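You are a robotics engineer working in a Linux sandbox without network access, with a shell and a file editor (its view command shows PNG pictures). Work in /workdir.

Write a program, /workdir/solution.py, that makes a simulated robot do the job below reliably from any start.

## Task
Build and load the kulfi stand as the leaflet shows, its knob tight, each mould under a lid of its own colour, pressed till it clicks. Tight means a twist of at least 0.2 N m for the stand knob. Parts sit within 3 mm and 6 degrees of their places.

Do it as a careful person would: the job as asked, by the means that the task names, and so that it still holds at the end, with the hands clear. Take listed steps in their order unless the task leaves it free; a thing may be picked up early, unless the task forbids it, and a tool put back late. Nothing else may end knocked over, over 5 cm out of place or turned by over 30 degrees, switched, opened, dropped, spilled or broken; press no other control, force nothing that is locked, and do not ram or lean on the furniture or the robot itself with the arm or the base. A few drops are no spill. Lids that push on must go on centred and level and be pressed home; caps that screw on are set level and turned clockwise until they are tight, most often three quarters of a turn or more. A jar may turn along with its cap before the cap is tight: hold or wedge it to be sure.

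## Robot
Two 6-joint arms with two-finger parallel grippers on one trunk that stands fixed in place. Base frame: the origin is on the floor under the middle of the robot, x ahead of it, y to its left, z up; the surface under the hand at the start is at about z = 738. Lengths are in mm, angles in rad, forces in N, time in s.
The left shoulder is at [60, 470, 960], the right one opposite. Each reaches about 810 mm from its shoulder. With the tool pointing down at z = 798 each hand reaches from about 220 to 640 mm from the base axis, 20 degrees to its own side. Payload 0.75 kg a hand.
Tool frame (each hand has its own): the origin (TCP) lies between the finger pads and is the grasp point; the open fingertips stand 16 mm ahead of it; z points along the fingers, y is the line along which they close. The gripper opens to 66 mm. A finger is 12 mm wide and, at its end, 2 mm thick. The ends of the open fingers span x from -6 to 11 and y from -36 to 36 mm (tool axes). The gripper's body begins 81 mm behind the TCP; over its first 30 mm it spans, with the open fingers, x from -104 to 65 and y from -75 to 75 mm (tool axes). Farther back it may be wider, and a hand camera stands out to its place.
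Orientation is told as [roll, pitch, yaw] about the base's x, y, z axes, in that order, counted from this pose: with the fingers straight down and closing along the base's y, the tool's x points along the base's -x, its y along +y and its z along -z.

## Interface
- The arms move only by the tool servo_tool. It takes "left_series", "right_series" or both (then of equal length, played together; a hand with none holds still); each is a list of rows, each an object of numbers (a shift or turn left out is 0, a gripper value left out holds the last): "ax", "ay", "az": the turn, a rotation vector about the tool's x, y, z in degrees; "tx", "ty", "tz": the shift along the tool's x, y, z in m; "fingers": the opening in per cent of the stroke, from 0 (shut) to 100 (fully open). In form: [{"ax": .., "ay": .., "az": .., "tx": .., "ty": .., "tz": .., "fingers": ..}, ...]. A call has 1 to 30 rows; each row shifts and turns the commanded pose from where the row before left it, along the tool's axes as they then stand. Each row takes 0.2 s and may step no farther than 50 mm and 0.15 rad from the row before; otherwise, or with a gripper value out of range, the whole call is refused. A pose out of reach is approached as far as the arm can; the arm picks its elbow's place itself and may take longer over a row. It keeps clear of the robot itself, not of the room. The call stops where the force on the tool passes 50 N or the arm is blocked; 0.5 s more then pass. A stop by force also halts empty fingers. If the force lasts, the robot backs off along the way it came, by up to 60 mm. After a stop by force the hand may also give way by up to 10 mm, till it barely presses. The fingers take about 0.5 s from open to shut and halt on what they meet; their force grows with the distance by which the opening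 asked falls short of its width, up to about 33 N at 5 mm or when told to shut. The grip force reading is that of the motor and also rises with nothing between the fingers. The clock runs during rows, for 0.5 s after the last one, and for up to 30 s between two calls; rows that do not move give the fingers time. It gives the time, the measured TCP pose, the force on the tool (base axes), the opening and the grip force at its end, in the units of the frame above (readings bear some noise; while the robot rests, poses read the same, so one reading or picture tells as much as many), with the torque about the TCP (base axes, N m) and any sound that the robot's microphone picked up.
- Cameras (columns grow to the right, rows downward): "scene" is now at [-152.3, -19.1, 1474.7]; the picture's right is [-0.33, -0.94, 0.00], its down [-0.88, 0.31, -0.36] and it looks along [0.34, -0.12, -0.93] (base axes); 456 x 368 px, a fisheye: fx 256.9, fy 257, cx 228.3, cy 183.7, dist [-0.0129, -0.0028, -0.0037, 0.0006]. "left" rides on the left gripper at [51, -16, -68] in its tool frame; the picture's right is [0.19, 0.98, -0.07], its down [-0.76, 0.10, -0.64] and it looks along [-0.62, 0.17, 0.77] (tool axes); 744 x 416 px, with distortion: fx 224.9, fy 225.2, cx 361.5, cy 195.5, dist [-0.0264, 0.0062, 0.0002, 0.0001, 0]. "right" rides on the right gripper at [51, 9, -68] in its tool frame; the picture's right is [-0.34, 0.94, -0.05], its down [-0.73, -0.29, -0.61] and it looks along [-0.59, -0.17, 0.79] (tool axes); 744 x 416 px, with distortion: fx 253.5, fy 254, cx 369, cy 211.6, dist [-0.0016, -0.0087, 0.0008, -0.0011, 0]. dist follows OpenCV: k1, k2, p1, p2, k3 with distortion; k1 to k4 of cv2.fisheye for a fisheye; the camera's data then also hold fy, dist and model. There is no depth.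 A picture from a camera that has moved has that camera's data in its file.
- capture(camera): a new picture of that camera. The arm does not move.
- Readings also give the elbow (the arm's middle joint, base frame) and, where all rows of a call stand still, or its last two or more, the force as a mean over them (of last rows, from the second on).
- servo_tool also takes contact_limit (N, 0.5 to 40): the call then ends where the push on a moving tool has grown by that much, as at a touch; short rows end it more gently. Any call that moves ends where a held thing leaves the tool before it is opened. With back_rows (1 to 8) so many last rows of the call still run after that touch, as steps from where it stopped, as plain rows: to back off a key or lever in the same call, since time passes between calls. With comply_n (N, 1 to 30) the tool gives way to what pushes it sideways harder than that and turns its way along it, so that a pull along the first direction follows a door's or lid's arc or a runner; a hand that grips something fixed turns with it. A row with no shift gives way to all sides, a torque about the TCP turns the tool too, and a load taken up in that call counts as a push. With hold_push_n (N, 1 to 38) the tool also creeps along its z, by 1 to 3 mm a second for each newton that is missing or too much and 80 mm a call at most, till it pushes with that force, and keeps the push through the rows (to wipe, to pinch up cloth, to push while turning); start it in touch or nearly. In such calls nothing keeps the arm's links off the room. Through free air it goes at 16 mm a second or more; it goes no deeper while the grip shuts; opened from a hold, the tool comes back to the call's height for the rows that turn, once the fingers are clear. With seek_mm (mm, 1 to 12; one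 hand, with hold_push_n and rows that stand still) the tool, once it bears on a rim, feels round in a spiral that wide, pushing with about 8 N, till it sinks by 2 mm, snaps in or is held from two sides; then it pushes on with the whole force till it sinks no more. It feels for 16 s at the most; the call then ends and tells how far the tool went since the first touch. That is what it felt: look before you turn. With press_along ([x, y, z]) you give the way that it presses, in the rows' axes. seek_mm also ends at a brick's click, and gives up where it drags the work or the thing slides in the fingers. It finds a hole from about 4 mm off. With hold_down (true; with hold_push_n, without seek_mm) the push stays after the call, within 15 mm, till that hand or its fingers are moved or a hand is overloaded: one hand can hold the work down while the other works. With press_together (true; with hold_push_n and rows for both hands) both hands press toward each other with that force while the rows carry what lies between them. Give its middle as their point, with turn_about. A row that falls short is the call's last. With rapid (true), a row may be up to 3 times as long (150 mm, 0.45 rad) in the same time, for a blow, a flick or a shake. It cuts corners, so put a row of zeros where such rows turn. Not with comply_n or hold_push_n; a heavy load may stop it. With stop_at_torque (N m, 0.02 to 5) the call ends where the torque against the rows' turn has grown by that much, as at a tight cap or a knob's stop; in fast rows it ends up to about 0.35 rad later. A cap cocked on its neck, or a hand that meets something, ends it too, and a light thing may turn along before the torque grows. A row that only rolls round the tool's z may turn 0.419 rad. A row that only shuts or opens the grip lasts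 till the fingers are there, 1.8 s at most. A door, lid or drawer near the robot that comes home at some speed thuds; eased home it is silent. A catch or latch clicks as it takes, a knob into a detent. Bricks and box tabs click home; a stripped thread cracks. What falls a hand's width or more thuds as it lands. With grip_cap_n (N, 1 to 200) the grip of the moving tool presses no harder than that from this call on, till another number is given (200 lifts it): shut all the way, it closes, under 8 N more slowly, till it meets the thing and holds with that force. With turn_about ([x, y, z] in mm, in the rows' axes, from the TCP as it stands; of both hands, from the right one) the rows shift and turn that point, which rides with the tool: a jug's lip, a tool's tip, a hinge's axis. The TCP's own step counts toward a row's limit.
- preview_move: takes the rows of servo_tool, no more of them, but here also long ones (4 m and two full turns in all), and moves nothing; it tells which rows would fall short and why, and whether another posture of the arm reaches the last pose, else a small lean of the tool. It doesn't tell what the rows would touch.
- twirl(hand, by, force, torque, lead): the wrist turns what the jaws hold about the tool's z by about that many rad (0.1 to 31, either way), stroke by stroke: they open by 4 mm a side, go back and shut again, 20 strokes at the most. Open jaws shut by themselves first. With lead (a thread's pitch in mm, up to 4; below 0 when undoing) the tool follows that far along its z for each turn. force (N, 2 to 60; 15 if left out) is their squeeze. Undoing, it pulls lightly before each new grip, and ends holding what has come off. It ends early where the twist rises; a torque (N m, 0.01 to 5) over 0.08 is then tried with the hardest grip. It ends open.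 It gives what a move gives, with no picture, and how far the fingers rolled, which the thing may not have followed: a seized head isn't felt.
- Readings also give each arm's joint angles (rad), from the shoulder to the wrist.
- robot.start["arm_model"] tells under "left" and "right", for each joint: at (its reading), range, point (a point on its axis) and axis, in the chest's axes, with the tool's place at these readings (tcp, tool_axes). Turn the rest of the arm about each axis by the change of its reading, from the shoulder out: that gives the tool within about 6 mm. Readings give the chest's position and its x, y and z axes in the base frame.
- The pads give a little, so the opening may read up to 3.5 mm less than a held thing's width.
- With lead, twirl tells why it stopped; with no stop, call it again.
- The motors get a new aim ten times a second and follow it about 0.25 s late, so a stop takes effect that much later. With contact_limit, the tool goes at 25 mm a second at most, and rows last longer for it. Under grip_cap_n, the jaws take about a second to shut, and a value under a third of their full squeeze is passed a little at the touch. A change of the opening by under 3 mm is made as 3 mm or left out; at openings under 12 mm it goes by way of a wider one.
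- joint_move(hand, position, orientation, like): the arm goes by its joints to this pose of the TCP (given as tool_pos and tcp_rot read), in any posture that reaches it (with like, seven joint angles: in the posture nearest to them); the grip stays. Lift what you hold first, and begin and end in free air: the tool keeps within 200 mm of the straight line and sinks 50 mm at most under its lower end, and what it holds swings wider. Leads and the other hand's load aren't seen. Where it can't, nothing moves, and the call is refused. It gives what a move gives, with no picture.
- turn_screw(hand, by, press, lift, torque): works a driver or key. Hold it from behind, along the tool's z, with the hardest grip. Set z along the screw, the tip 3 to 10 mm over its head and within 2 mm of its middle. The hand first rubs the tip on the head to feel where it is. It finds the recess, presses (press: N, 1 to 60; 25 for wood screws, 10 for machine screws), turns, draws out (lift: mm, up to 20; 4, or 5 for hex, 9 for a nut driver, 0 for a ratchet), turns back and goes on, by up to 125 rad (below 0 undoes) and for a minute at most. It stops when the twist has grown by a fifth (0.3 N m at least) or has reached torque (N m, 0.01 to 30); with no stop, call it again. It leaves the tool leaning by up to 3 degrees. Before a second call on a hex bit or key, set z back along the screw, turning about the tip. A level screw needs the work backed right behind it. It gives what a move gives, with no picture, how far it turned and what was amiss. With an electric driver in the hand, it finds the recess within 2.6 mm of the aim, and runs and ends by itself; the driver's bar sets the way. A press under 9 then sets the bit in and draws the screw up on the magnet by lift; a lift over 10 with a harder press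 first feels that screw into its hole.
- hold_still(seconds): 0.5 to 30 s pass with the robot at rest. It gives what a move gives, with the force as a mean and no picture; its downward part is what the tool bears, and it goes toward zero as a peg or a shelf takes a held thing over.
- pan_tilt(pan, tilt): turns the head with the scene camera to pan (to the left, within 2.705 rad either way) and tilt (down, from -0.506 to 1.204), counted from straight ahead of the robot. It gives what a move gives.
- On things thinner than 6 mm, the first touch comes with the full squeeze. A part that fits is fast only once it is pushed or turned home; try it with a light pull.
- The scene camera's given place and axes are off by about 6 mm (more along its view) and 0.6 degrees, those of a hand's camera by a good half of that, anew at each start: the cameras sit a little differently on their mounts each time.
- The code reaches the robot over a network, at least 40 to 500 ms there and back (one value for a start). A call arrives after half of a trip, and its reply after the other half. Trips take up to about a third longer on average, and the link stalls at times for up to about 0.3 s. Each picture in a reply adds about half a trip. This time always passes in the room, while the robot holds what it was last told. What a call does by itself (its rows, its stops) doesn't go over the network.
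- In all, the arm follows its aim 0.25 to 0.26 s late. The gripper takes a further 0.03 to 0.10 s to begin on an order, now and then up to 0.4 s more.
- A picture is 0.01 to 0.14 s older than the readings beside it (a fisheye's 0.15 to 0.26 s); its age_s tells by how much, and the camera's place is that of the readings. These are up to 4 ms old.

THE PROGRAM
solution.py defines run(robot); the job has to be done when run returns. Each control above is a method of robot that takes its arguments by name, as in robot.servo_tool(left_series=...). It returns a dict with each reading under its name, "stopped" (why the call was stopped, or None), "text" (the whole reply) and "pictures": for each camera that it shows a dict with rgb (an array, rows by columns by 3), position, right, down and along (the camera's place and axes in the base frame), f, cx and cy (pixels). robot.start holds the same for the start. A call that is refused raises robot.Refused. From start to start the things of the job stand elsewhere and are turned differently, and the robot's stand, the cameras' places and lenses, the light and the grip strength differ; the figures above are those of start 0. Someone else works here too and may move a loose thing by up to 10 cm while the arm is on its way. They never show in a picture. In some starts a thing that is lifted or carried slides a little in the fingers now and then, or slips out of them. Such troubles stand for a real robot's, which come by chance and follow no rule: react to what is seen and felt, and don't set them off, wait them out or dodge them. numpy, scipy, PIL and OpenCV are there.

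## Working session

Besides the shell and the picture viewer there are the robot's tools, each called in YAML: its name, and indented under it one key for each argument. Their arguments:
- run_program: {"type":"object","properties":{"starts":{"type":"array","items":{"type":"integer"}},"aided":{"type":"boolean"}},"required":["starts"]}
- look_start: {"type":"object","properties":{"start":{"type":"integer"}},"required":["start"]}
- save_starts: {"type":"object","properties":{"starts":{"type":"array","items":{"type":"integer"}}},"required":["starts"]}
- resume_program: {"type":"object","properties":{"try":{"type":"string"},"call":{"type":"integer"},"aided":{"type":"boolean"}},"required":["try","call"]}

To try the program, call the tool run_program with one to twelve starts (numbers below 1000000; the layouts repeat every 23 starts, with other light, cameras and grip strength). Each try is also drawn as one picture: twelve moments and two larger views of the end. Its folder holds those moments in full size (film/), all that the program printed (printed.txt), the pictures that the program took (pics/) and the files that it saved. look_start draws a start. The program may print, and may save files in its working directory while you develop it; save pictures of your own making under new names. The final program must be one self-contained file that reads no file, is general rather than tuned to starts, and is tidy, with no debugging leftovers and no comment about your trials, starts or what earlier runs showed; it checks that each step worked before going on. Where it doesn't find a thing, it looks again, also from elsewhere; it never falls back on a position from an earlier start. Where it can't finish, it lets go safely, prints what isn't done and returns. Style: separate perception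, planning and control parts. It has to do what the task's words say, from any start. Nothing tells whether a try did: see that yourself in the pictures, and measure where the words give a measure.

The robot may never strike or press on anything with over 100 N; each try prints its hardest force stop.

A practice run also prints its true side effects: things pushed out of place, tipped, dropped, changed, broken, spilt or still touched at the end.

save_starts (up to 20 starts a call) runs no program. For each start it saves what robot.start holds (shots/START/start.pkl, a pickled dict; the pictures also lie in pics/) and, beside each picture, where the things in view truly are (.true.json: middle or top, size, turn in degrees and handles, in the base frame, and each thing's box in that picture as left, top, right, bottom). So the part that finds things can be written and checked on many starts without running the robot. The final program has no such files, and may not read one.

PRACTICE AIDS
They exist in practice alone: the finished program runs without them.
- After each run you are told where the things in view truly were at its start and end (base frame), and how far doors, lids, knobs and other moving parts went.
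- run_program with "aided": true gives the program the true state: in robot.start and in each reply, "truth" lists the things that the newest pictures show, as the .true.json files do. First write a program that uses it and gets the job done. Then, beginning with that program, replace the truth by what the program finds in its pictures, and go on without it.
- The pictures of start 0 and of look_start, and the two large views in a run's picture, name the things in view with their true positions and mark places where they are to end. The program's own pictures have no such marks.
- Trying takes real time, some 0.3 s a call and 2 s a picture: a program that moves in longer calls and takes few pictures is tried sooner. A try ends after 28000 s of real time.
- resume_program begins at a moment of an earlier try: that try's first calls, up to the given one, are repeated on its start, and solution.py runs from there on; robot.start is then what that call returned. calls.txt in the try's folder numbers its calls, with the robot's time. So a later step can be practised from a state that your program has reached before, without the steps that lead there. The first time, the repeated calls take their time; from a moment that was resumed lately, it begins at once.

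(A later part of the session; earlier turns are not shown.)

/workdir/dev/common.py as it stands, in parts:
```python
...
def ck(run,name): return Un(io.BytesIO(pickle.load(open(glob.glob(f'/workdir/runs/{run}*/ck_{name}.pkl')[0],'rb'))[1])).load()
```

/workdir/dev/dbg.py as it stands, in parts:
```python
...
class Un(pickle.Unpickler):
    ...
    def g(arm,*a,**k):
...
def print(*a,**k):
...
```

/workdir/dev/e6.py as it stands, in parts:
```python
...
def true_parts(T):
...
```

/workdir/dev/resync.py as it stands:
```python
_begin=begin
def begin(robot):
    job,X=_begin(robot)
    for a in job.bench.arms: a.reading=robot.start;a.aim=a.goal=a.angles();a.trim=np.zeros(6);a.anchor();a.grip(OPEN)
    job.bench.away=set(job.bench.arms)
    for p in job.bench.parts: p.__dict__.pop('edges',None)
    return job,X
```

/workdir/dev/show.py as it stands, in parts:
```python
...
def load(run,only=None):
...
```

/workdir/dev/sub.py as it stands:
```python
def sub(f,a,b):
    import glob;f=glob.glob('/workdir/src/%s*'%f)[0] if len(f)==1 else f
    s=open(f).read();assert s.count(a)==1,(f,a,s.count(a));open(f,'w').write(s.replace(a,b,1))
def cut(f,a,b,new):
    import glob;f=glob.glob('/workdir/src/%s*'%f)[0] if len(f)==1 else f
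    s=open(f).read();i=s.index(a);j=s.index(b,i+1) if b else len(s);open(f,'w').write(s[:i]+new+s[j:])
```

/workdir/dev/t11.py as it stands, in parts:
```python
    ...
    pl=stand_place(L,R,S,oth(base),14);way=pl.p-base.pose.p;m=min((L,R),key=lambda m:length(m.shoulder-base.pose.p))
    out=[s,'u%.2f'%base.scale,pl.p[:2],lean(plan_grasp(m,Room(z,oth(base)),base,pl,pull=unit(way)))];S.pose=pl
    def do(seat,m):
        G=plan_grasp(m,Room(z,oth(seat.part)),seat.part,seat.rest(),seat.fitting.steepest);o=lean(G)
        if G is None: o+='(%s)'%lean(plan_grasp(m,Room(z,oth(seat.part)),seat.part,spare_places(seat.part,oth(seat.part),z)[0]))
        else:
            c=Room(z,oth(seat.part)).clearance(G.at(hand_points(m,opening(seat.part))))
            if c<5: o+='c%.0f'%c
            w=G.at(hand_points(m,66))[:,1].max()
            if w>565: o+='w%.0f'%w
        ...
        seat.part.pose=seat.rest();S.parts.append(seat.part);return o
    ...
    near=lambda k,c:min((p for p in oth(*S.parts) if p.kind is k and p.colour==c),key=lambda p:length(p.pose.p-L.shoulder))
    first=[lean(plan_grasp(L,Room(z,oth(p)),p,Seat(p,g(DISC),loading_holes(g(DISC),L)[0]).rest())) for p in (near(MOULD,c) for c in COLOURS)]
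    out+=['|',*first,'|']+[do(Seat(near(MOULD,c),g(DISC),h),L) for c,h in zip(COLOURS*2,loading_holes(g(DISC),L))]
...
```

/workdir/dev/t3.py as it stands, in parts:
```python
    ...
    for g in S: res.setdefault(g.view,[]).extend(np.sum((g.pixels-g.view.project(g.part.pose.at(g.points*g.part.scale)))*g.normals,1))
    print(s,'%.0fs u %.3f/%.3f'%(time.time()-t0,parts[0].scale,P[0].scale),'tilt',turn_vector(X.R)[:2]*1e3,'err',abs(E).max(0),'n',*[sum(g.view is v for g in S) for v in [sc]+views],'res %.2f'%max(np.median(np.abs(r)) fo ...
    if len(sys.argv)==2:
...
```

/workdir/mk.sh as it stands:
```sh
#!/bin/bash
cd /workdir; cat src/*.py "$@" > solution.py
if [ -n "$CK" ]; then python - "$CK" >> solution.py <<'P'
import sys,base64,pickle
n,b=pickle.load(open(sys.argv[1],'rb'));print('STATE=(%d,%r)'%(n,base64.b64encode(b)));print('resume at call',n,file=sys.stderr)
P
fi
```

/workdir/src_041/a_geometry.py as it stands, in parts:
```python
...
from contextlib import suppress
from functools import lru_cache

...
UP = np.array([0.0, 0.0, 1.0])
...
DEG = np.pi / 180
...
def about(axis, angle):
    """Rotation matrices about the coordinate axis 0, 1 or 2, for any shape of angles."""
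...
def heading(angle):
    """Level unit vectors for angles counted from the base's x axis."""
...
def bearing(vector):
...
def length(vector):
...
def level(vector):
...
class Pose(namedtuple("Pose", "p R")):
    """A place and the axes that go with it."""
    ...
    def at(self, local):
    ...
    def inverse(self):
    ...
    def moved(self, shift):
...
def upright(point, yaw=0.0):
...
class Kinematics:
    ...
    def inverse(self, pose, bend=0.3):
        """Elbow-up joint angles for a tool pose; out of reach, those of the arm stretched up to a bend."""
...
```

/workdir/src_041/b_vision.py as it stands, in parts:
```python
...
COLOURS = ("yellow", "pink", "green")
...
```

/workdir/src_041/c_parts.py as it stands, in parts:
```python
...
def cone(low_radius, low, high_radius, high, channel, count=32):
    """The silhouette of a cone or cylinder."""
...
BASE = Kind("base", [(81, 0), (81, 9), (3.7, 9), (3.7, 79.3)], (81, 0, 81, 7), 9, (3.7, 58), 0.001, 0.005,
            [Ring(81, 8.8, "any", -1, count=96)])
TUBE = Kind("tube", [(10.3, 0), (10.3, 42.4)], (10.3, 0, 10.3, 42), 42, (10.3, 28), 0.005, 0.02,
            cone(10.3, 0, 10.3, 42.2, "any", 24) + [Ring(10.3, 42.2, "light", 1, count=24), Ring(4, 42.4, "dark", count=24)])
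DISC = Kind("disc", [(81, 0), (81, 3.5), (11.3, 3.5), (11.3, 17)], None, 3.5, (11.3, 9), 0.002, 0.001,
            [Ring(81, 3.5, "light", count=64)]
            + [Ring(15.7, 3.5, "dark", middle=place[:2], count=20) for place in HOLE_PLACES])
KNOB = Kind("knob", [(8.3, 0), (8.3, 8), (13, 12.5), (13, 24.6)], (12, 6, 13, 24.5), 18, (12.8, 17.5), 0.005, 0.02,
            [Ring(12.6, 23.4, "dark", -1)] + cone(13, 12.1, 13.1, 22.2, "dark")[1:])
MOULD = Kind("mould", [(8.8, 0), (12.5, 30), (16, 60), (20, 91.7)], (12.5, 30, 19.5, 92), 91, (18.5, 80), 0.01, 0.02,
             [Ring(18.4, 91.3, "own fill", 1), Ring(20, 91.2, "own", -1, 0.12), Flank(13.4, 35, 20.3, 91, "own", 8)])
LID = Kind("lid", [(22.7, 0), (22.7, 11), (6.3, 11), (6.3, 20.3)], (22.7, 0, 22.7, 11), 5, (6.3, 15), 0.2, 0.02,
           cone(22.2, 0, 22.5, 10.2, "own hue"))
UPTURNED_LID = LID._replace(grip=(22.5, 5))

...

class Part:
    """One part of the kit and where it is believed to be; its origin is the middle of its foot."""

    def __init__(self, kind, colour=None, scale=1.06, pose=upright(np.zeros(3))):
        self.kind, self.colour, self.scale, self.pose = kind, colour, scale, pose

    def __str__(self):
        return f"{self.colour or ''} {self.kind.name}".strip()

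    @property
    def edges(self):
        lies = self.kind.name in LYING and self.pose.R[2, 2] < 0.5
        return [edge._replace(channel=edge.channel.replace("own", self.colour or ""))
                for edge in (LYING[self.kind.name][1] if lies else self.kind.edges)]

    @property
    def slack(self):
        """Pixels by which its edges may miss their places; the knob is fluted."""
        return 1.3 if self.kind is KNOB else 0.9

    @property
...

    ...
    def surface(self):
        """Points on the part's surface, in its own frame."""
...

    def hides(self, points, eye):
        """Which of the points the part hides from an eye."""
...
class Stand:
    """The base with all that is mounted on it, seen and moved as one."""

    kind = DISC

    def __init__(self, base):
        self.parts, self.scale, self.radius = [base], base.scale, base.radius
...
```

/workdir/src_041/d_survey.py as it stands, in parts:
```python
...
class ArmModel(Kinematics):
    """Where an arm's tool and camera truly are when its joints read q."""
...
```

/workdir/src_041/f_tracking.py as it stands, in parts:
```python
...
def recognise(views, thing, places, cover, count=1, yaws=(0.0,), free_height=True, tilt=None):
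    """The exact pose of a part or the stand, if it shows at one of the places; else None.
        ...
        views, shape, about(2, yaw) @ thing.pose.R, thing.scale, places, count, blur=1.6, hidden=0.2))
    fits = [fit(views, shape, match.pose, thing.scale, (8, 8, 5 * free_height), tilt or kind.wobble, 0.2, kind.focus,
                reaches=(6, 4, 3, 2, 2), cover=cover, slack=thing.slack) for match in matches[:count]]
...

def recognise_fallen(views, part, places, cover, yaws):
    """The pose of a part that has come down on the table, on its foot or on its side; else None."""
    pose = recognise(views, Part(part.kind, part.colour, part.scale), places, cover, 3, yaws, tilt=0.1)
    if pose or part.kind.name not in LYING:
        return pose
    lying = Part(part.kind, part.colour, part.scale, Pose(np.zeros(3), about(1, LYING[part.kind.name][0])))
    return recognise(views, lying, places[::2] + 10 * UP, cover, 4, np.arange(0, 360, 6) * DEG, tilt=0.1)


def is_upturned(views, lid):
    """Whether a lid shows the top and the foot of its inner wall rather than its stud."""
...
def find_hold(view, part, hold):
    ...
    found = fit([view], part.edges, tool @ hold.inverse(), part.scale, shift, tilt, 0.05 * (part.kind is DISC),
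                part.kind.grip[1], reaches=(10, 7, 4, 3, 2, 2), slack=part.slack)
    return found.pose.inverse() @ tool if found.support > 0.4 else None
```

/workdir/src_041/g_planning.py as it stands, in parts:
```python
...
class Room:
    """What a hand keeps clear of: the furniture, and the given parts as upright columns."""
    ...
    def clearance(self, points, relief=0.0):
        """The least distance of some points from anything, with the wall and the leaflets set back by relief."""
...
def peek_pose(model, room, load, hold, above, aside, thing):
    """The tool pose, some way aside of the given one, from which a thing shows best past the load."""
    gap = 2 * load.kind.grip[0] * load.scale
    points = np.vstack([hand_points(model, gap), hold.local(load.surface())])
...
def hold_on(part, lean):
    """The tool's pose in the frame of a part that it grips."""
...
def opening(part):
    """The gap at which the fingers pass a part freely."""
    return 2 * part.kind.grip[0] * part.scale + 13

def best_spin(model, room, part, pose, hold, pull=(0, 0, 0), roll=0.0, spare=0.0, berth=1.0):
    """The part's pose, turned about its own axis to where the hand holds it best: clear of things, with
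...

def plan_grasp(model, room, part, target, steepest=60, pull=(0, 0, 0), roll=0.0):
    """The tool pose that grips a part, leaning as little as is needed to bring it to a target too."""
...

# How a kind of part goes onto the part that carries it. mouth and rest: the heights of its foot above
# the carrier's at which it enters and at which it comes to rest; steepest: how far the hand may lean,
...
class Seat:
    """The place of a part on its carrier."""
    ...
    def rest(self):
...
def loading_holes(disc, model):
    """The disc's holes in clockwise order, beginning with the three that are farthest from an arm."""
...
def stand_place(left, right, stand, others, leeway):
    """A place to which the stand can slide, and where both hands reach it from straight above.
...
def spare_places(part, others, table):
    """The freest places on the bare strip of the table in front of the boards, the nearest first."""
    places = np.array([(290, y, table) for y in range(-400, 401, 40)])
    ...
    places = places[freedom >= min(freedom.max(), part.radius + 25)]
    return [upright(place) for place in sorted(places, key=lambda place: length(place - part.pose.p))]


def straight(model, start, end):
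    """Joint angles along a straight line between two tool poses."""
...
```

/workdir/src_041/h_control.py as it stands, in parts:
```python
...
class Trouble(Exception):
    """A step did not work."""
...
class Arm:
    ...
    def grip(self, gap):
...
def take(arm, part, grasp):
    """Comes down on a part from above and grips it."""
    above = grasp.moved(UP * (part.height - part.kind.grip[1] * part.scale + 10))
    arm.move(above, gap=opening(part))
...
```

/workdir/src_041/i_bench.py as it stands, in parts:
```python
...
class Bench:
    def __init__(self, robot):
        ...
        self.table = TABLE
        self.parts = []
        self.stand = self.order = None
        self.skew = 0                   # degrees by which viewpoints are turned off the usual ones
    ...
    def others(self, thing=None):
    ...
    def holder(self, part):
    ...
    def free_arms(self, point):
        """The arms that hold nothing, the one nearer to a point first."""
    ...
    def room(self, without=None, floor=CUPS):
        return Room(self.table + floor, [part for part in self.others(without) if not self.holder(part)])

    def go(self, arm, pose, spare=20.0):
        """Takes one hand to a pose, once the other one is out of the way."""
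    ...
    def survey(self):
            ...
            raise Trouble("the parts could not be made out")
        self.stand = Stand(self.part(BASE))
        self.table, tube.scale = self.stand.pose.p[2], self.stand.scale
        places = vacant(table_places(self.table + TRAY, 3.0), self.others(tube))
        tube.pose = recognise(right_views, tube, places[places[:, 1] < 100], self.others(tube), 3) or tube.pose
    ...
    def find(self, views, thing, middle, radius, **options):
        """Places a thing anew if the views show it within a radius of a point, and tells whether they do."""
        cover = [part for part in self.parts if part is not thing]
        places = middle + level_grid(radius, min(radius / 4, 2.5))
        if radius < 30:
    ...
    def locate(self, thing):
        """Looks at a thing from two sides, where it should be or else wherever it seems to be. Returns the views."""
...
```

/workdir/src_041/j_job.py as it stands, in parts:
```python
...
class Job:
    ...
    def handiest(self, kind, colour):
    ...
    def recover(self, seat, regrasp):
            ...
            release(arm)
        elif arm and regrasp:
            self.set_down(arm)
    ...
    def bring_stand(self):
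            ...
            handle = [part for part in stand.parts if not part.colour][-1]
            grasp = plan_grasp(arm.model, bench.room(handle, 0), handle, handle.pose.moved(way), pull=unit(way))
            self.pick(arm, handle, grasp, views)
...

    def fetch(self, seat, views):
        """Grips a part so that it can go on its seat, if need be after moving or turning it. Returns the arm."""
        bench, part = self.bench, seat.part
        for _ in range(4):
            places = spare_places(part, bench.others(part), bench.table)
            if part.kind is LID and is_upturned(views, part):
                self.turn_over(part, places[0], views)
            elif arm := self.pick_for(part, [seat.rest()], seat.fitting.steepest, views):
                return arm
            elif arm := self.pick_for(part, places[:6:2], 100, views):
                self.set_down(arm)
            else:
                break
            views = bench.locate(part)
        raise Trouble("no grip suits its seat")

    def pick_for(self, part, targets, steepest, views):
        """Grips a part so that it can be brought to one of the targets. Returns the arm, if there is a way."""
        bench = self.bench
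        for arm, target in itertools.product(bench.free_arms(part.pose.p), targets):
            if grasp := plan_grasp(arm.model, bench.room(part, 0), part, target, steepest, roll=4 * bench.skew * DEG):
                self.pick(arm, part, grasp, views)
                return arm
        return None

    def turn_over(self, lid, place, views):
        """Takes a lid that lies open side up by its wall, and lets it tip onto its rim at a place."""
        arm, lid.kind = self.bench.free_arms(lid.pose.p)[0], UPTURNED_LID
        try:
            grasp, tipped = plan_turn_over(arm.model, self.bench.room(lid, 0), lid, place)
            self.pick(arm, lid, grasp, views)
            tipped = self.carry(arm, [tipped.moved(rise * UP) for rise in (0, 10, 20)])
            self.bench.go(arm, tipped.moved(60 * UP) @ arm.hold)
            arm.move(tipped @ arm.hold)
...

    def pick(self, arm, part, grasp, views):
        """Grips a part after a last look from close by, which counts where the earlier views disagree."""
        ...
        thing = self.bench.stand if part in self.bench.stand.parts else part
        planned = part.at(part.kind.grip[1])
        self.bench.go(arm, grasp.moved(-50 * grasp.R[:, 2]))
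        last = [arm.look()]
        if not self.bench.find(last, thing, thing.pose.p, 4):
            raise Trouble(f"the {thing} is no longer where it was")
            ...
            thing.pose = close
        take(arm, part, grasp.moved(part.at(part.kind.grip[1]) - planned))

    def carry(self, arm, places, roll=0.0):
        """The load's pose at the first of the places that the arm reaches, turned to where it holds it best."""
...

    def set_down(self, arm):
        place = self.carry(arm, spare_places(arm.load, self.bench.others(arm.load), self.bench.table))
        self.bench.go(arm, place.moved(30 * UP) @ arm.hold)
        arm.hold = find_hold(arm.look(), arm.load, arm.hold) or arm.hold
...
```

```bash
cd /workdir/dev && python - <<'E'
from sub import *
cut('c','UPTURNED_LID =','class Part','''CUP = MOULD._replace(name="cup", profile=[(17, 0), (17, 30)])      # in which a mould waits

# A part that has fallen over. tilts: the degrees at which it may lie, the one at which it is put down
# first; grips: where it can be taken; edges: its silhouette.
Fallen = namedtuple("Fallen", "tilts grips edges")
FALLEN = {
    "tube": Fallen([90], [TUBE.grip], cone(10.3, 0, 10.3, 42.2, "any", 24)),
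    "disc": Fallen([12], [DISC.grip], DISC.edges),
    "knob": Fallen([85], [KNOB.grip], cone(13, 12.1, 13, 23.4, "dark") + cone(8.3, 0, 8.3, 8, "dark", 24)[1:]),
    "mould": Fallen([83, 100, 117, 66, 49, 134], [(15.4, 55), MOULD.grip, (13, 35)], cone(8.8, 0, 20.2, 91.2, "own hue")),
    "lid": Fallen([58, 30, 85], [(22.5, 5.5)], LID.edges),
}


''')
sub('c','''self.pose = kind, colour, scale, pose
''','''self.pose = kind, colour, scale, pose
        self.grip = kind.grip
''')
cut('c','''    @property
    def edges(self):
        lies =''','''    @property
    def slack''','''    @property
    def has_fallen(self):
        return self.pose.R[2, 2] < 0.8

    @property
    def edges(self):
        return [edge._replace(channel=edge.channel.replace("own", self.colour or ""))
                for edge in (FALLEN[self.kind.name] if self.has_fallen else self.kind).edges]

''')
sub('c','''    def hides(self''','''    def resting(self, place, axes):
        """The pose in which the part, turned to some axes, rests on a place."""
        return Pose(place - level(axes[:, 2]) * self.height / 2 - (self.surface() @ axes[2]).min() * UP, axes)

    def hides(self''')
cut('f','def recognise_fallen','def is_upturned','''def recognise_fallen(views, part, places, cover, yaws):
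    """The pose of a part that has come down on one of the places, on its foot or in another way; else None."""
    pose = recognise(views, Part(part.kind, part.colour, part.scale), places, cover, 3, yaws, tilt=0.1)
    for tilt in FALLEN[part.kind.name].tilts:
        lying = Part(part.kind, part.colour, part.scale, part.resting(np.zeros(3), about(1, tilt * DEG)))
        pose = pose or recognise(views, lying, places[::3] + lying.pose.p * UP, cover, 4, np.arange(0, 360, 10) * DEG, tilt=0.1)
    return pose


''')
sub('f','part.kind.grip[1]','part.grip[1]')
sub('g','load.kind.grip[0]','load.grip[0]');sub('g','part.kind.grip[1]','part.grip[1]');sub('g','part.kind.grip[0]','part.grip[0]')
cut('g','def plan_grasp','# How a kind of part','''def plan_grasp(model, room, part, targets, steepest=60, pull=(0, 0, 0), roll=0.0):
    """The tool pose that grips a part, leaning as little as is needed to bring it to one of the targets too."""
    leans = sorted(range(-steepest, steepest + 1, 5), key=lambda lean: abs(lean) + 12 * (lean < 0))
    holds = {lean: hold_on(part, lean * DEG) for lean in leans}
    start = cache(lambda lean, berth: best_spin(model, room, part, part.pose, holds[lean], pull, roll, berth=berth))
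    for (spare, berth), target, lean in itertools.product([(0.18, 8), (0.18, 1), (0, 1)], targets, leans):
        if start(lean, berth) and best_spin(model, room, part, target, holds[lean], spare=spare):
            return start(lean, berth) @ holds[lean]
    return None


''')
sub('a','from functools import lru_cache','from functools import cache, lru_cache')
sub('g','''def straight(model''','''def lying_poses(part, places, shoulder):
    """Poses in which to lay down a fallen part, with its top as nearly toward a shoulder as may be.
    A lid is let go aslant, low over the table, and tips onto its rim."""
    tilt = about(1, FALLEN[part.kind.name].tilts[0] * DEG)
    return [part.resting(place.p + lift * UP, about(2, bearing(shoulder - place.p) + off * DEG) @ tilt)
            for lift in ((10, 22, 35) if part.kind is LID else (0,))
            for off in (0, 40, -40, 80, -80, 120, -120, 180) for place in places]


def straight(model''')
sub('h','part.kind.grip[0]','part.grip[0]')
sub('h','above = grasp.moved(UP * (part.height - part.kind.grip[1] * part.scale + 10))','above = grasp.moved(UP * (part.pose.at(part.surface()).max(axis=0) - part.at(part.grip[1]) + 10))')
sub('j','handle, handle.pose.moved(way), pull','handle, [handle.pose.moved(way)], pull')
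cut('j','    def fetch(','    def pick(self','''    def fetch(self, seat, views):
        """Grips a part so that it can go on its seat, if need be after moving or turning it. Returns the arm."""
        part = seat.part
        for _ in range(5):
            if part.kind is LID and part.pose.R[2, 2] > 0 and is_upturned(views, part):
                part.pose = Pose(part.at(10.2), part.pose.R @ about(0, np.pi))
            if arm := self.pick_for(part, [part.kind.grip], [seat.rest()], seat.fitting.steepest, views):
                return arm
            self.shift(part, views)
            views = self.bench.locate(part)
        raise Trouble("no grip suits its seat")

    def shift(self, part, views):
        """Takes a part in any way, and puts it down where and how it is handier."""
        grips, targets = [part.kind.grip], self.bench.spare_places(part)
        if part.has_fallen:
            lying = lying_poses(part, targets, self.bench.free_arms(part.pose.p)[0].model.shoulder)
            grips, targets = FALLEN[part.kind.name].grips, lying if part.kind is MOULD else targets + lying
        arm = self.pick_for(part, grips, targets, 150, views)
        if arm is None:
            raise Trouble(f"the {part} cannot be reached")
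        self.set_down(arm, targets)

    def pick_for(self, part, grips, targets, steepest, views):
        """Grips a part so that it can be brought to one of the targets. Returns the arm, if there is a way."""
        bench = self.bench
        for arm, part.grip in itertools.product(bench.free_arms(part.pose.p), grips):
            if grasp := plan_grasp(arm.model, bench.room(part, 0), part, targets, steepest, roll=4 * bench.skew * DEG):
                self.pick(arm, part, grasp, views)
                return arm
        return None

''')
sub('j','planned = part.at(part.kind.grip[1])','planned = part.at(part.grip[1])')
sub('j','part.at(part.kind.grip[1]) - planned','part.at(part.grip[1]) - planned')
sub('j','grasp.moved(-50 * grasp.R[:, 2])','grasp.moved(50 * (UP - level(grasp.R[:, 2])))')
cut('j','    def set_down(','        self.bench.go(arm, place.moved(30','''    def set_down(self, arm, targets=()):
        """Puts the load down at one of the targets, or else at a spare place."""
        places = self.bench.spare_places(arm.load)
        place = self.carry(arm, [*targets, *places, *lying_poses(arm.load, places, arm.model.shoulder)])
''')
sub('j','elif arm and regrasp:','elif arm and (regrasp or part.has_fallen):')
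sub('i','''        self.parts = []
''','''        self.parts, self.cups = [], []
''')
sub('i','''[part for part in self.others(without) if not self.holder(part)])
''','''[part for part in self.others(without) if not self.holder(part)] + self.cups)

    def spare_places(self, part):
        return spare_places(part, self.others(part), self.table)
''')
sub('i','''        self.stand = Stand(self.part(BASE))
''','''        self.stand = Stand(self.part(BASE))
        self.cups = [Part(CUP, None, part.scale, part.pose) for part in self.parts if part.kind is MOULD]
''')
sub('g','''    """The freest places on the bare strip of the table in front of the boards, the nearest first."""''','''    """Some free places on the bare strip of the table in front of the boards, the nearest first."""''')
sub('g','key=lambda place: length(place - part.pose.p))]','key=lambda place: length(place - part.pose.p))[:8:2]]')
E
sed -i 's/base,pl,pull/base,[pl],pull/; s/seat.part,seat.rest(),seat/seat.part,[seat.rest()],seat/; s/z)\[0\]))$/z)[:1]))/; s/p,Seat(p,g(DISC),loading_holes(g(DISC),L)\[0\]).rest())/p,[Seat(p,g(DISC),loading_holes(g(DISC),L)[0]).rest()])/' t11.py
cat > t34.py <<'E'
from show import *
def fix(job):
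    b=job.bench
    for p in b.parts: p.grip=p.kind.grip;p.__dict__.pop('edges',None)
    b.skew=0;b.cups=[]
for run,k,ns,col in [('041_start168',6,(352,355),'green'),('041_start168',6,(743,746),'green'),('034_start113',4,(326,329),'pink'),('034_start115',4,(402,405),'yellow'),('034_start116',4,(510,513),'yellow'),('034_start117',4,(421,424),'yellow')]:
    job,_=ck(run,k);fix(job);b=job.bench;V,M=load(run,ns);V=list(V.values());p=job.handiest(MOULD,col)
    j1,_=ck(run,1);b.cups=[Part(CUP,None,q.scale,q.pose) for q in j1.bench.parts if q.kind is MOULD]
    if run<'04': p.pose=upright([520,180,b.table])
    t=time.time();ok=b.find(V,p,p.pose.p,120);print(run,ok,p.pose.p,'tilt %.0f'%(np.arccos(p.pose.R[2,2])/DEG),'%.1fs'%(time.time()-t),end=' ')
    m=b.left.model;seat=Seat(p,b.part(DISC),job.holes[0]);t=time.time()
    G=plan_grasp(m,b.room(p,0),p,[seat.rest()]);print('direct',G is not None,end=' ')
    for p.grip in FALLEN['mould'].grips:
        G=plan_grasp(m,b.room(p,0),p,lying_poses(p,b.spare_places(p),m.shoulder),150);print(p.grip,G and '%.0f'%(np.arccos(-G.R[2,2])/DEG),end=' ')
    print('%.1fs'%(time.time()-t))
E
python t34.py
```

```text
041_start168 True [589.09 218.34 805.27] tilt 113 3.5s direct False (15.4, 55) None (18.5, 80) None (13, 35) 28 2.0s
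041_start168 True [588.99 217.8  804.45] tilt 112 3.1s direct False (15.4, 55) None (18.5, 80) None (13, 35) 28 1.9s
034_start113 True [544.62 142.34 745.83] tilt 85 1.9s direct False (15.4, 55) 16 (18.5, 80) 21 (13, 35) 22 1.1s
034_start115 True [519.54 236.12 755.09] tilt 85 1.7s direct False (15.4, 55) None (18.5, 80) None (13, 35) None 2.2s
034_start116 True [554.39 215.7  763.45] tilt 89 1.8s direct True (15.4, 55) 11 (18.5, 80) 11 (13, 35) 16 0.8s
034_start117 True [497.88 144.25 746.35] tilt 83 1.8s direct False (15.4, 55) 10 (18.5, 80) 18 (13, 35) 23 1.1s
```

```bash
cd /workdir/dev && cat > t35.py <<'E'
from common import *
import json
from multiprocessing import Pool
def one(seed):
    rng=np.random.default_rng(seed);s=seed%23
    st=pickle.load(open(f'/workdir/shots/{s}/start.pkl','rb'))
    T=[t for t in json.load(open(glob.glob(f'/workdir/shots/{s}/pics/*scene.true.json')[0]))['things'] if 'board' not in t['name']]
    L,R=ArmModel(st,'left'),ArmModel(st,'right');P=true_parts(T);g=lambda k:next(p for p in P if p.kind is k);base=g(BASE);z=base.pose.p[2];S=Stand(base)
    oth=lambda *q:[p for p in P if p not in q]
    cups=[Part(CUP,None,q.scale,q.pose) for q in P if q.kind is MOULD]
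    S.pose=stand_place(L,R,S,oth(base),14)
    def do(seat): seat.part.pose=seat.rest();S.parts.append(seat.part)
    for k in (TUBE,DISC,KNOB): do(Seat(g(k),base))
    near=lambda k,c:min((p for p in oth(*S.parts) if p.kind is k and p.colour==c),key=lambda p:length(p.pose.p-L.shoulder))
    n=rng.integers(6);order=list(rng.permutation(COLOURS))*2;H=loading_holes(g(DISC),L)
    for c,h in list(zip(order,H))[:n]: do(Seat(near(MOULD,c),g(DISC),h))
    seat=Seat(near(MOULD,order[n]),g(DISC),H[n]);p=seat.part;home=p.pose.p
    for _ in range(5000):
        tilt=rng.choice([83,83,83,60,113]);p.pose=p.resting(home+level(rng.normal(0,45,3)),about(2,rng.uniform(0,7))@about(1,tilt*DEG))
        hs=np.arange(0,92,6.);pts=np.concatenate([p.pose.at(p.scale*(heading(np.arange(12)*np.pi/6)*(8.8+h*.122)+UP*h)) for h in hs])
        c=Room(z,oth(p)+cups).clearance(pts)
        if c>0 and (tilt==83 or Room(0,cups).clearance(pts)<2): break
    def plan(room):
        p.grip=MOULD.grip
        if plan_grasp(L,room,p,[seat.rest()]): return 'direct'
        tg=lying_poses(p,spare_places(p,oth(p),z),L.shoulder)
        for m in (L,R):
          for p.grip in FALLEN['mould'].grips:
            if G:=plan_grasp(m,room,p,tg,150):
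                hold=p.pose.inverse()@G;keep=p.pose;p.pose=next(q for t in tg if (q:=best_spin(m,room,p,t,hold)));p.grip=MOULD.grip
                ok=any(plan_grasp(a,room,p,[seat.rest()]) for a in (L,R));p.pose=keep
                return 'shift' if ok else 'shift+?'
    r=plan(Room(z,oth(p)+cups))
    r2=r or plan(Room(z,[q for q in oth(p) if q.kind is not MOULD or q in S.parts]+cups))
    return s,n,tilt,p.at(50)[:2].round(),round(bearing(p.pose.R[:,2])/DEG),r,r2
with Pool(4) as pool: X=pool.map(one,range(120))
print(Counter(x[-2:] for x in X))
for x in X:
    if not x[-2]: print(*x)
E
nproc; time OMP_NUM_THREADS=1 python t35.py
```

```text
2
Counter({('shift+?', 'shift+?'): 50, ('direct', 'direct'): 49, (None, None): 12, (None, 'shift+?'): 6, (None, 'direct'): 3})
11 0 83 [672. 127.] -1 None None
16 3 83 [697. 336.] 92 None shift+?
20 5 83 [666. 347.] -78 None None
22 4 83 [518. 177.] 7 None None
12 0 83 [666. 359.] -101 None direct
20 3 113 [606. 217.] 23 None None
2 0 83 [702. 259.] -86 None shift+?
11 0 83 [629. 203.] -3 None shift+?
16 2 83 [668. 286.] 6 None shift+?
22 2 113 [616. 410.] -82 None None
1 3 83 [644. 321.] 6 None None
4 4 83 [600. 399.] -21 None None
6 3 83 [685. 163.] -84 None None
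11 5 83 [682.  24.] -123 None None
20 5 83 [516. 219.] 3 None None
0 2 83 [673. 207.] 106 None direct
9 1 83 [654. 311.] 10 None shift+?
20 1 83 [669. 318.] -65 None None
21 1 83 [698. 304.] -105 None direct
22 0 83 [661. 361.] -49 None None
1 1 83 [696. 329.] 78 None shift+?
real	3m39.568s
user	7m13.585s
sys	0m0.153s
```

```bash
cd /workdir/dev && cat > t36.py <<'E'
from common import *
job,_=ck('041_start168',6);b=job.bench
for p in b.parts: p.grip=p.kind.grip
b.cups=[];p=job.handiest(MOULD,'green')
for hole in (0,3):
  seat=Seat(p,b.part(DISC),job.holes[hole])
  for x,y in [(290,200),(290,320),(290,400),(330,250),(290,-200)]:
    o=[]
    for yaw in range(0,360,20):
        p.pose=p.resting(np.array([x,y,b.table]),about(2,yaw*DEG)@about(1,83*DEG));s=''
        for a in b.arms:
            G=plan_grasp(a.model,b.room(p,0),p,[seat.rest()],75)
            if G: s+=a.name[0]+'%d'%round(np.arcsin(-(p.pose.inverse()@G).R[2,0])/DEG)
        o.append('%-7s'%(s or '-'))
    print(hole,x,y,*o)
E
python t36.py
```

```text
0 290 200 l40     l40     l-30    l35     l35     l55     l-55    -       -       l75     -       -       -       l-75    l75     l65     l65     l40    
0 290 320 l45     l40     l-30    l35     l35     l55     l-55    -       -       l75     -       l-70    l-50    l55     l-30    l35     l40     l45    
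0 290 400 l40     l40     l40     l55     l65     l70     l70     -       -       -       -       l-70    l-50    l55     l35     l40     l45     l-30   
0 330 250 l50     l45     l40     l-30    l35     l35     l60     l75     l75     l75     l75     l-60    l65     l60     l60     l-40    l40     l40    
0 290 -200 r35     r35     r40     r-50    l-50r-65 r-60    r75     r-75    -       r75     -       -       r-50    r55     r35     r35     r35     r35    
3 290 200 l40     l40     l-30    l35     l35     l55     l-55    -       -       l75     -       -       -       l-75    l75     l65     l65     l40    
3 290 320 l45     l40     l-30    l35     l35     l55     l-55    -       -       l75     -       l-70    l-50    l55     l-30    l35     l40     l45    
3 290 400 l40     l40     l40     l55     l65     l70     l70     -       -       -       -       l-70    l-50    l55     l35     l40     l45     l-30   
3 330 250 l50     l45     l40     l-30    l35     l35     l60     l75     l75     l75     l75     l-60    l65     l60     l60     l-40    l40     l40    
3 290 -200 r35     r35     r40     r-45    l-50    -       -       -       -       -       -       -       -       r40     r35     r35     r35     r35    
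```

```bash
cd /workdir/dev && python - <<'E'
from sub import *
cut('g','def lying_poses','def straight(','''def lying_poses(part, places):
    """Poses in which to lay down a fallen part, with its top as nearly ahead as may be. A lid is let go
    aslant, low over the table, and tips onto its rim."""
    tilt = about(1, FALLEN[part.kind.name].tilts[0] * DEG)
    return [part.resting(place.p + lift * UP, about(2, yaw * DEG) @ tilt)
            for lift in ((10, 22, 35) if part.kind is LID else (0,))
            for yaw in (0, 40, -40, 80, -80, 120, -120, 180) for place in places]


''')
sub('j','''            lying = lying_poses(part, targets, self.bench.free_arms(part.pose.p)[0].model.shoulder)
''','''            lying = lying_poses(part, targets)
''')
sub('j','lying_poses(arm.load, places, arm.model.shoulder)','lying_poses(arm.load, places)')
sub('t35.py',',z),L.shoulder)',',z))');sub('t35.py','range(120)','range(40)');sub('t35.py','Pool(4)','Pool(2)')
E
OMP_NUM_THREADS=1 python t35.py | head -1
cat > old.py <<'E'
_begin0=begin
def begin(robot):
    job,X=_begin0(robot);b=job.bench
    for p in b.parts: p.grip=p.kind.grip
    if not hasattr(b,'cups'): b.cups=[Part(CUP,None,b.stand.scale,upright(c)) for c in CUPS0]
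    return job,X
E
python - <<'E' >> old.py
from common import *
j,_=ck('041_start168',1);print('CUPS0=',[q.pose.p.round(1).tolist() for q in j.bench.parts if q.kind is MOULD])
E
cd ..; cat dev/last.py; echo "LAST=9" > dev/last.py; CK=runs/041_start168/ck_6.pkl ./mk.sh dev/dbg.py dev/old.py dev/resync.py dev/last.py; sed -n 338,345p runs/041_start168/calls.txt
```

```text
Counter({('shift', 'shift'): 21, ('direct', 'direct'): 15, (None, None): 2, (None, 'shift'): 1, (None, 'direct'): 1})
LAST=3
338 856.3 s servo_tool
339 859.8 s servo_tool
340 861.5 s servo_tool
341 863.5 s servo_tool
342 867.6 s servo_tool
343 869.7 s servo_tool
344 874.5 s servo_tool
345 875.7 s joint_moveresume at call 323
```

resume_program:
  try: "041_start168"
  call: 345

```text
start 168: the program ran to its end; ended at 935 s after 24 calls; force stops 0; side effects: kulfi mould4 is still touched; picture: runs/042_start168/film.png
truly, at the start (base frame, mm): kulfi stand base middle [547.0, 27.0, 783.0], turned -102.0 degrees; spacer tube middle [615.0, -140.0, 771.0], turned -123.0 degrees; mould holder disc middle [611.0, -301.0, 757.0], turned 103.0 degrees; pistachio kulfi mould middle [690.0, 375.0, 799.0], turned -136.0 degrees; mango kulfi mould middle [606.0, 304.0, 799.0], turned 103.0 degrees; rose kulfi mould middle [671.0, 216.0, 799.0], turned 68.0 degrees; pistachio kulfi mould middle [597.0, 225.0, 799.0], turned -127.0 degrees; mango kulfi mould middle [616.0, 384.0, 799.0], turned -131.0 degrees; rose kulfi mould middle [680.0, 295.0, 799.0], turned -158.0 degrees; stand knob middle [429.0, -335.0, 761.0], turned 24.0 degrees; green mould lid middle [443.0, 417.0, 759.0], turned 39.0 degrees; yellow mould lid middle [527.0, 237.0, 759.0], turned -83.0 degrees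; pink mould lid middle [524.0, 301.0, 759.0], turned -155.0 degrees; green mould lid middle [534.0, 389.0, 759.0], turned -86.0 degrees; yellow mould lid middle [442.0, 242.0, 759.0], turned 160.0 degrees; pink mould lid middle [457.0, 310.0, 759.0], turned 52.0 degrees
truly, at the end (base frame, mm): kulfi stand base middle [329.0, 24.0, 783.0], turned -75.0 degrees; mould holder disc middle [329.0, 24.0, 807.0], turned 153.0 degrees; pistachio kulfi mould middle [690.0, 375.0, 799.0], turned -136.0 degrees; mango kulfi mould middle [606.0, 304.0, 799.0], turned 103.0 degrees; rose kulfi mould middle [676.0, 213.0, 800.0], turned 72.0 degrees; pistachio kulfi mould middle [635.0, 239.0, 786.0], turned -40.0 degrees; mango kulfi mould middle [333.0, -42.0, 801.0], turned 175.0 degrees; rose kulfi mould middle [388.0, -8.0, 801.0], turned 146.0 degrees; stand knob middle [329.0, 24.0, 830.0], turned 16.0 degrees; green mould lid middle [443.0, 417.0, 759.0], turned 39.0 degrees; yellow mould lid middle [527.0, 237.0, 759.0], turned -83.0 degrees; pink mould lid middle [524.0, 301.0, 759.0], turned -155.0 degrees; green mould lid middle [534.0, 389.0, 759.0], turned -86.0 degrees; yellow mould lid middle [442.0, 242.0, 759.0], turned 160.0 degrees; pink mould lid middle [457.0, 310.0, 759.0], turned 52.0 degrees; mould board middle [580.0, 307.0, 759.0], turned -97.0 degrees
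#345 Fitting the green mould: the green mould cannot be brought to its place.
#345 Fitting the green mould: the green mould cannot be brought to its place.
#345 Fitting the green mould: the green mould cannot be brought to its place.
#345 Fitting the green mould: the green mould cannot be brought to its place.
#345 Fitting the green mould: the green mould cannot be brought to its place.
#345 Fitting the green mould: the green mould cannot be brought to its place.
#345 Fitting the green mould: the green mould cannot be brought to its place.
#345 Fitting the green mould: the green mould cannot be brought to its place.
#345 Fitting the green mould: the green mould cannot be brought to its place.
#345 Fitting the green mould: the green mould cannot be brought to its place.
#345 STOP the green mould could not be fitted
```

```bash
cd /workdir && grep -v "sup 0\.[0-4]" runs/042_start168/out.txt | head -20 | cut -c1-200; cd dev; python show.py 042_start168 400 3 $(grep -o "\[[0-9]*\] sup" ../runs/042_start168/out.txt | tail -1 | grep -o "[0-9]*")f; python ../mont.py ../v/b.png 2 1 ../v/a.png ../runs/042_start168/film.png:640,600,1280,1000
```

```text
CK 6 327 t=686
===== 6 green mould t=0
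  fit recognise green mould [332, 335] sup 0.66 seen 0.92 p [589.3 218.1 804.7] d [-1.5  6.9 19.7] ax [46.9 24.5]
  fit recognise green mould [338] sup 0.76 seen 0.95 p [589.6 217.7 806.7] d [-0.6 -1.4  2. ] ax [46.  25.5]
  fit recognise green mould [332, 335, 338] sup 0.58 seen 0.92 p [589.4 218.1 806.1] d [-0.3  0.4 -0.7] ax [46.6 24.9]
  settle #343 tries 4 [-0.84 -0.29 -0.58] trim [ 1.  3. -5.  3.  5. -1.]
  take l 7 calls #345 [589.4 218.1 806.1] gap 29.0 M 0.03 Fz 4 lean 28 T None
!!!! #345 Fitting the green mould: the green mould cannot be brought to its place.
!!!! #345 Fitting the green mould: the green mould cannot be brought to its place.
!!!! #345 Fitting the green mould: the green mould cannot be brought to its place.
!!!! #345 Fitting the green mould: the green mould cannot be brought to its place.
!!!! #345 Fitting the green mould: the green mould cannot be brought to its place.
!!!! #345 Fitting the green mould: the green mould cannot be brought to its place.
!!!! #345 Fitting the green mould: the green mould cannot be brought to its place.
!!!! #345 Fitting the green mould: the green mould cannot be brought to its place.
!!!! #345 Fitting the green mould: the green mould cannot be brought to its place.
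!!!! #345 Fitting the green mould: the green mould cannot be brought to its place.
!!!! #345 STOP the green mould could not be fitted
END t=935 real 733
```

View /workdir/v/b.png

```text
read_image /workdir/v/b.png failed: ret.returncode=1, ret.stderr=b'convert: the picture is 4464x416 pixels; each side may be at most 4096\n'
```

```bash
cd /workdir/dev && python - <<'E'
from sub import *
cut('g','def lying_poses','def straight(','''def lying_poses(part, places):
    """Poses in which to lay down a fallen part: as low and with its top as nearly ahead as may be.
    A lid that is let go aslant tips onto its rim."""
    ways = itertools.product((0, 12, 24, 36), FALLEN[part.kind.name].tilts, (0, 40, -40, 80, -80, 130, -130), places)
    return [part.resting(place.p + lift * UP, about(2, yaw * DEG) @ about(1, tilt * DEG)) for lift, tilt, yaw, place in ways]


''')
sub('g','holds[lean], spare=spare):','holds[lean], spare=spare, berth=min(berth, 4)):')
sub('c','Fallen([58, 30, 85]','Fallen([30, 58]')
sub('c','''tilts: the degrees at which it may lie, the one at which it is put down
# first; grips: where it can be taken; edges: its silhouette.''','''tilts: the degrees at which it may lie, the likeliest first;
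# grips: where it can be taken; edges: its silhouette.''')
E
cd ..;CK=runs/041_start168/ck_6.pkl ./mk.sh dev/dbg.py dev/old.py dev/resync.py dev/last.py
```

```text
resume at call 323
```

resume_program:
  try: "041_start168"
  call: 345

```text
start 168: the program ran to its end; ended at 1402 s after 186 calls; force stops 0; side effects: none; picture: runs/043_start168/film.png
truly, at the start (base frame, mm): kulfi stand base middle [547.0, 27.0, 783.0], turned -102.0 degrees; spacer tube middle [615.0, -140.0, 771.0], turned -123.0 degrees; mould holder disc middle [611.0, -301.0, 757.0], turned 103.0 degrees; pistachio kulfi mould middle [690.0, 375.0, 799.0], turned -136.0 degrees; mango kulfi mould middle [606.0, 304.0, 799.0], turned 103.0 degrees; rose kulfi mould middle [671.0, 216.0, 799.0], turned 68.0 degrees; pistachio kulfi mould middle [597.0, 225.0, 799.0], turned -127.0 degrees; mango kulfi mould middle [616.0, 384.0, 799.0], turned -131.0 degrees; rose kulfi mould middle [680.0, 295.0, 799.0], turned -158.0 degrees; stand knob middle [429.0, -335.0, 761.0], turned 24.0 degrees; green mould lid middle [443.0, 417.0, 759.0], turned 39.0 degrees; yellow mould lid middle [527.0, 237.0, 759.0], turned -83.0 degrees; pink mould lid middle [524.0, 301.0, 759.0], turned -155.0 degrees; green mould lid middle [534.0, 389.0, 759.0], turned -86.0 degrees; yellow mould lid middle [442.0, 242.0, 759.0], turned 160.0 degrees; pink mould lid middle [457.0, 310.0, 759.0], turned 52.0 degrees
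truly, at the end (base frame, mm): kulfi stand base middle [329.0, 24.0, 783.0], turned -75.0 degrees; mould holder disc middle [329.0, 24.0, 807.0], turned 153.0 degrees; pistachio kulfi mould middle [690.0, 375.0, 799.0], turned -136.0 degrees; mango kulfi mould middle [606.0, 304.0, 799.0], turned 103.0 degrees; rose kulfi mould middle [676.0, 213.0, 800.0], turned 72.0 degrees; pistachio kulfi mould middle [290.0, 276.0, 754.0], turned -15.0 degrees; mango kulfi mould middle [333.0, -42.0, 801.0], turned 175.0 degrees; rose kulfi mould middle [388.0, -8.0, 801.0], turned 146.0 degrees; stand knob middle [329.0, 24.0, 830.0], turned 16.0 degrees; green mould lid middle [443.0, 417.0, 759.0], turned 39.0 degrees; yellow mould lid middle [527.0, 237.0, 759.0], turned -83.0 degrees; pink mould lid middle [524.0, 301.0, 759.0], turned -155.0 degrees; green mould lid middle [534.0, 389.0, 759.0], turned -86.0 degrees; yellow mould lid middle [442.0, 242.0, 759.0], turned 160.0 degrees; pink mould lid middle [457.0, 310.0, 759.0], turned 52.0 degrees; lid board middle [550.0, -254.0, 752.0], turned -77.0 degrees
#361 Fitting the green mould: the green mould is no longer where it was.
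#377 Fitting the green mould: the green mould is no longer where it was.
#393 Fitting the green mould: the green mould is no longer where it was.
#409 Fitting the green mould: the green mould is no longer where it was.
#425 Fitting the green mould: the green mould is no longer where it was.
#441 Fitting the green mould: the green mould is no longer where it was.
#457 Fitting the green mould: the green mould is no longer where it was.
#473 Fitting the green mould: the green mould is no longer where it was.
#489 Fitting the green mould: the green mould is no longer where it was.
#505 Fitting the green mould: the green mould is no longer where it was.
#505 STOP the green mould could not be fitted
```

```bash
cd /workdir; grep -v "stand" runs/043_start168/out.txt | awk '/take l/{f=1} f' | head -24 | cut -c1-170; cd dev; python show.py 043_start168 400 2 361f 393f
```

```text
  take l 4 calls #342 [589.5 218.1 806.2] gap 29.2 M 0.01 Fz 4 lean 28 T None
  fit find_hold green mould [346] sup 0.80 seen 0.67 p [280.7 230.5 810. ] d [ 0.1  2.1 -0.6] ax [ 9.9 55.7]
  fit recognise green mould [355, 358] sup 0.66 seen 0.75 p [273.4 231.3 761.7] d [ -5.3  -8.4 -19.3] ax [16.7 54. ]
  fit recognise green mould [355, 358] sup 0.65 seen 0.75 p [274.  229.5 757.5] d [  2.9  19.8 -23.4] ax [17.  53.9]
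  fit recognise green mould [355, 358] sup 0.25 seen 0.67 p [280.6 265.4 775.2] d [-3.  -4.2 -5.7] ax [17.5 53.7]
  fit recognise green mould [361] sup 0.32 seen 1.00 p [274.4 228.2 760.1] d [ 4.  -3.1 -1.6] ax [12.3 55.1]
!!!! #361 Fitting the green mould: the green mould is no longer where it was.
  fit recognise green mould [371, 374] sup 0.59 seen 0.77 p [273.4 231.7 759.4] d [-0.   0.4 -2.3] ax [17.7 53.8]
  fit recognise green mould [371, 374] sup 0.29 seen 0.70 p [283.5 255.8 758.9] d [ 0.2 -5.5 -2.7] ax [17.3 53.8]
  fit recognise green mould [371, 374] sup 0.17 seen 0.87 p [257.1 196.7 763.4] d [-1.3  0.4  1.7] ax [17.7 53.7]
  fit recognise green mould [377] sup 0.52 seen 1.00 p [274.9 228.7 752.8] d [ 5.5 -3.  -6.6] ax [11.7 55.5]
!!!! #377 Fitting the green mould: the green mould is no longer where it was.
  fit recognise green mould [387, 390] sup 0.71 seen 0.81 p [273.3 231.6 759.9] d [-0.1 -0.1  0.5] ax [16.7 54.3]
  fit recognise green mould [387, 390] sup 0.30 seen 0.75 p [283.7 252.9 755.1] d [ 2.9 -8.7 -4.3] ax [16.6 54.2]
  fit recognise green mould [387, 390] sup 0.25 seen 0.90 p [261.6 203.3 760.3] d [ 0.8 -0.8  1. ] ax [16.9 54.1]
  fit recognise green mould [393] sup 0.39 seen 0.74 p [271.1 225.3 750.7] d [-0.2 -3.3 -9.2] ax [15.4 54.7]
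!!!! #393 Fitting the green mould: the green mould is no longer where it was.
  fit recognise green mould [403, 406] sup 0.58 seen 0.76 p [274.4 229.9 755.7] d [ 1.2  0.3 -4.3] ax [17.3 54.2]
  fit recognise green mould [403, 406] sup 0.32 seen 0.69 p [280.3 255.  763.8] d [-0.5 -4.1  3.9] ax [18.1 53.8]
  fit recognise green mould [403, 406] sup 0.16 seen 0.82 p [259.1 204.  761.4] d [-1.7  2.5  1.5] ax [18.7 53.6]
  fit recognise green mould [409] sup 0.44 seen 1.00 p [274.6 228.3 752.2] d [ 3.2 -1.6 -3.4] ax [12.3 55.5]
!!!! #409 Fitting the green mould: the green mould is no longer where it was.
  fit recognise green mould [419, 422] sup 0.68 seen 0.87 p [274.6 230.9 757.4] d [0.2 1.1 1.7] ax [15.3 55. ]
  fit recognise green mould [419, 422] sup 0.31 seen 0.83 p [284.7 248.4 747. ] d [  2.8 -11.5  -8.6] ax [16.1 54.6]
```

View /workdir/v/a.png

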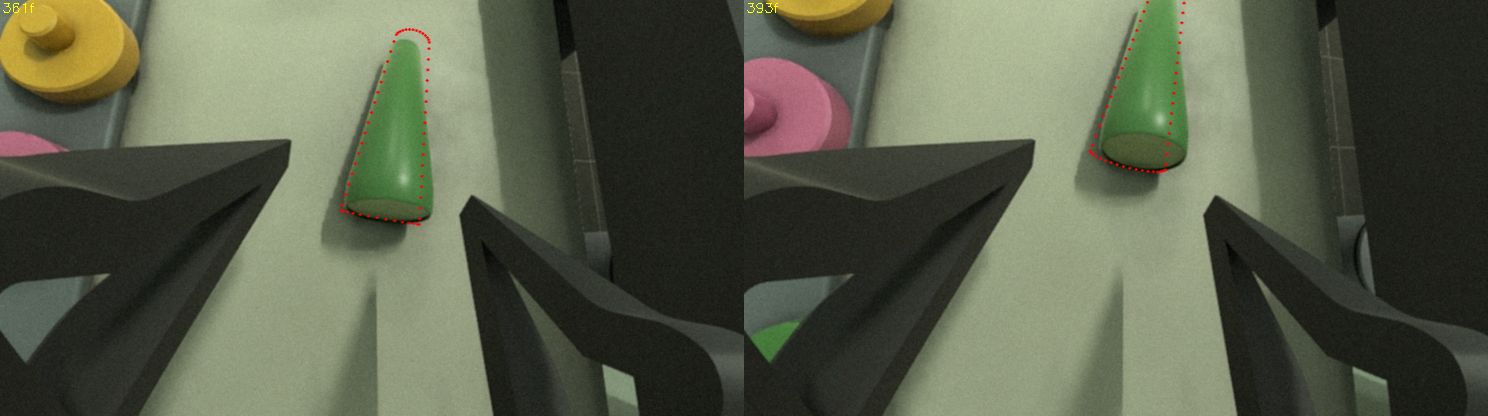

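```bash
cd /workdir/dev && python - <<'E'
from sub import *
sub('f','tilt or kind.wobble, 0.2','tilt or thing.wobble, 0.2')
sub('c','''    @property
    def slack(self):
        """Pixels''','''    @property
    def wobble(self):
        return 0.2 if self.has_fallen else self.kind.wobble

    @property
    def slack(self):
        """Pixels''')
sub('c','''    kind = DISC

''','''    kind, wobble = DISC, DISC.wobble

''')
sub('i','min(radius / 4, 2.5)','min(radius / 6, 2.5)')
sub('j','self.bench.find(last, thing, thing.pose.p, 4)','self.bench.find(last, thing, thing.pose.p, 8)')
E
cd ..;CK=runs/041_start168/ck_6.pkl ./mk.sh dev/dbg.py dev/old.py dev/resync.py dev/last.py
```

```text
resume at call 323
```

resume_program:
  try: "041_start168"
  call: 345

```text
start 168: the program ran to its end; ended at 1263 s after 153 calls; force stops 0; side effects: none; picture: runs/044_start168/film.png
truly, at the start (base frame, mm): kulfi stand base middle [547.0, 27.0, 783.0], turned -102.0 degrees; spacer tube middle [615.0, -140.0, 771.0], turned -123.0 degrees; mould holder disc middle [611.0, -301.0, 757.0], turned 103.0 degrees; pistachio kulfi mould middle [690.0, 375.0, 799.0], turned -136.0 degrees; mango kulfi mould middle [606.0, 304.0, 799.0], turned 103.0 degrees; rose kulfi mould middle [671.0, 216.0, 799.0], turned 68.0 degrees; pistachio kulfi mould middle [597.0, 225.0, 799.0], turned -127.0 degrees; mango kulfi mould middle [616.0, 384.0, 799.0], turned -131.0 degrees; rose kulfi mould middle [680.0, 295.0, 799.0], turned -158.0 degrees; stand knob middle [429.0, -335.0, 761.0], turned 24.0 degrees; green mould lid middle [443.0, 417.0, 759.0], turned 39.0 degrees; yellow mould lid middle [527.0, 237.0, 759.0], turned -83.0 degrees; pink mould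 lid middle [524.0, 301.0, 759.0], turned -155.0 degrees; green mould lid middle [534.0, 389.0, 759.0], turned -86.0 degrees; yellow mould lid middle [442.0, 242.0, 759.0], turned 160.0 degrees; pink mould lid middle [457.0, 310.0, 759.0], turned 52.0 degrees
truly, at the end (base frame, mm): kulfi stand base middle [329.0, 24.0, 783.0], turned -75.0 degrees; mould holder disc middle [329.0, 24.0, 807.0], turned 153.0 degrees; pistachio kulfi mould middle [385.0, 58.0, 801.0], turned 156.0 degrees; mango kulfi mould middle [327.0, 89.0, 801.0], turned 28.0 degrees; rose kulfi mould middle [270.0, 53.0, 801.0], turned -32.0 degrees; pistachio kulfi mould middle [273.0, -12.0, 801.0], turned -155.0 degrees; mango kulfi mould middle [333.0, -42.0, 801.0], turned 175.0 degrees; rose kulfi mould middle [388.0, -8.0, 801.0], turned 146.0 degrees; stand knob middle [329.0, 24.0, 830.0], turned 16.0 degrees; green mould lid middle [442.0, 418.0, 759.0], turned 39.0 degrees; yellow mould lid middle [527.0, 237.0, 759.0], turned -83.0 degrees; pink mould lid middle [523.0, 302.0, 759.0], turned -155.0 degrees; green mould lid middle [533.0, 390.0, 759.0], turned -86.0 degrees; yellow mould lid middle [442.0, 242.0, 759.0], turned 160.0 degrees; pink mould lid middle [456.0, 310.0, 759.0], turned 52.0 degrees; lid board middle [550.0, -254.0, 752.0], turned -77.0 degrees
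#472 STOP enough
```

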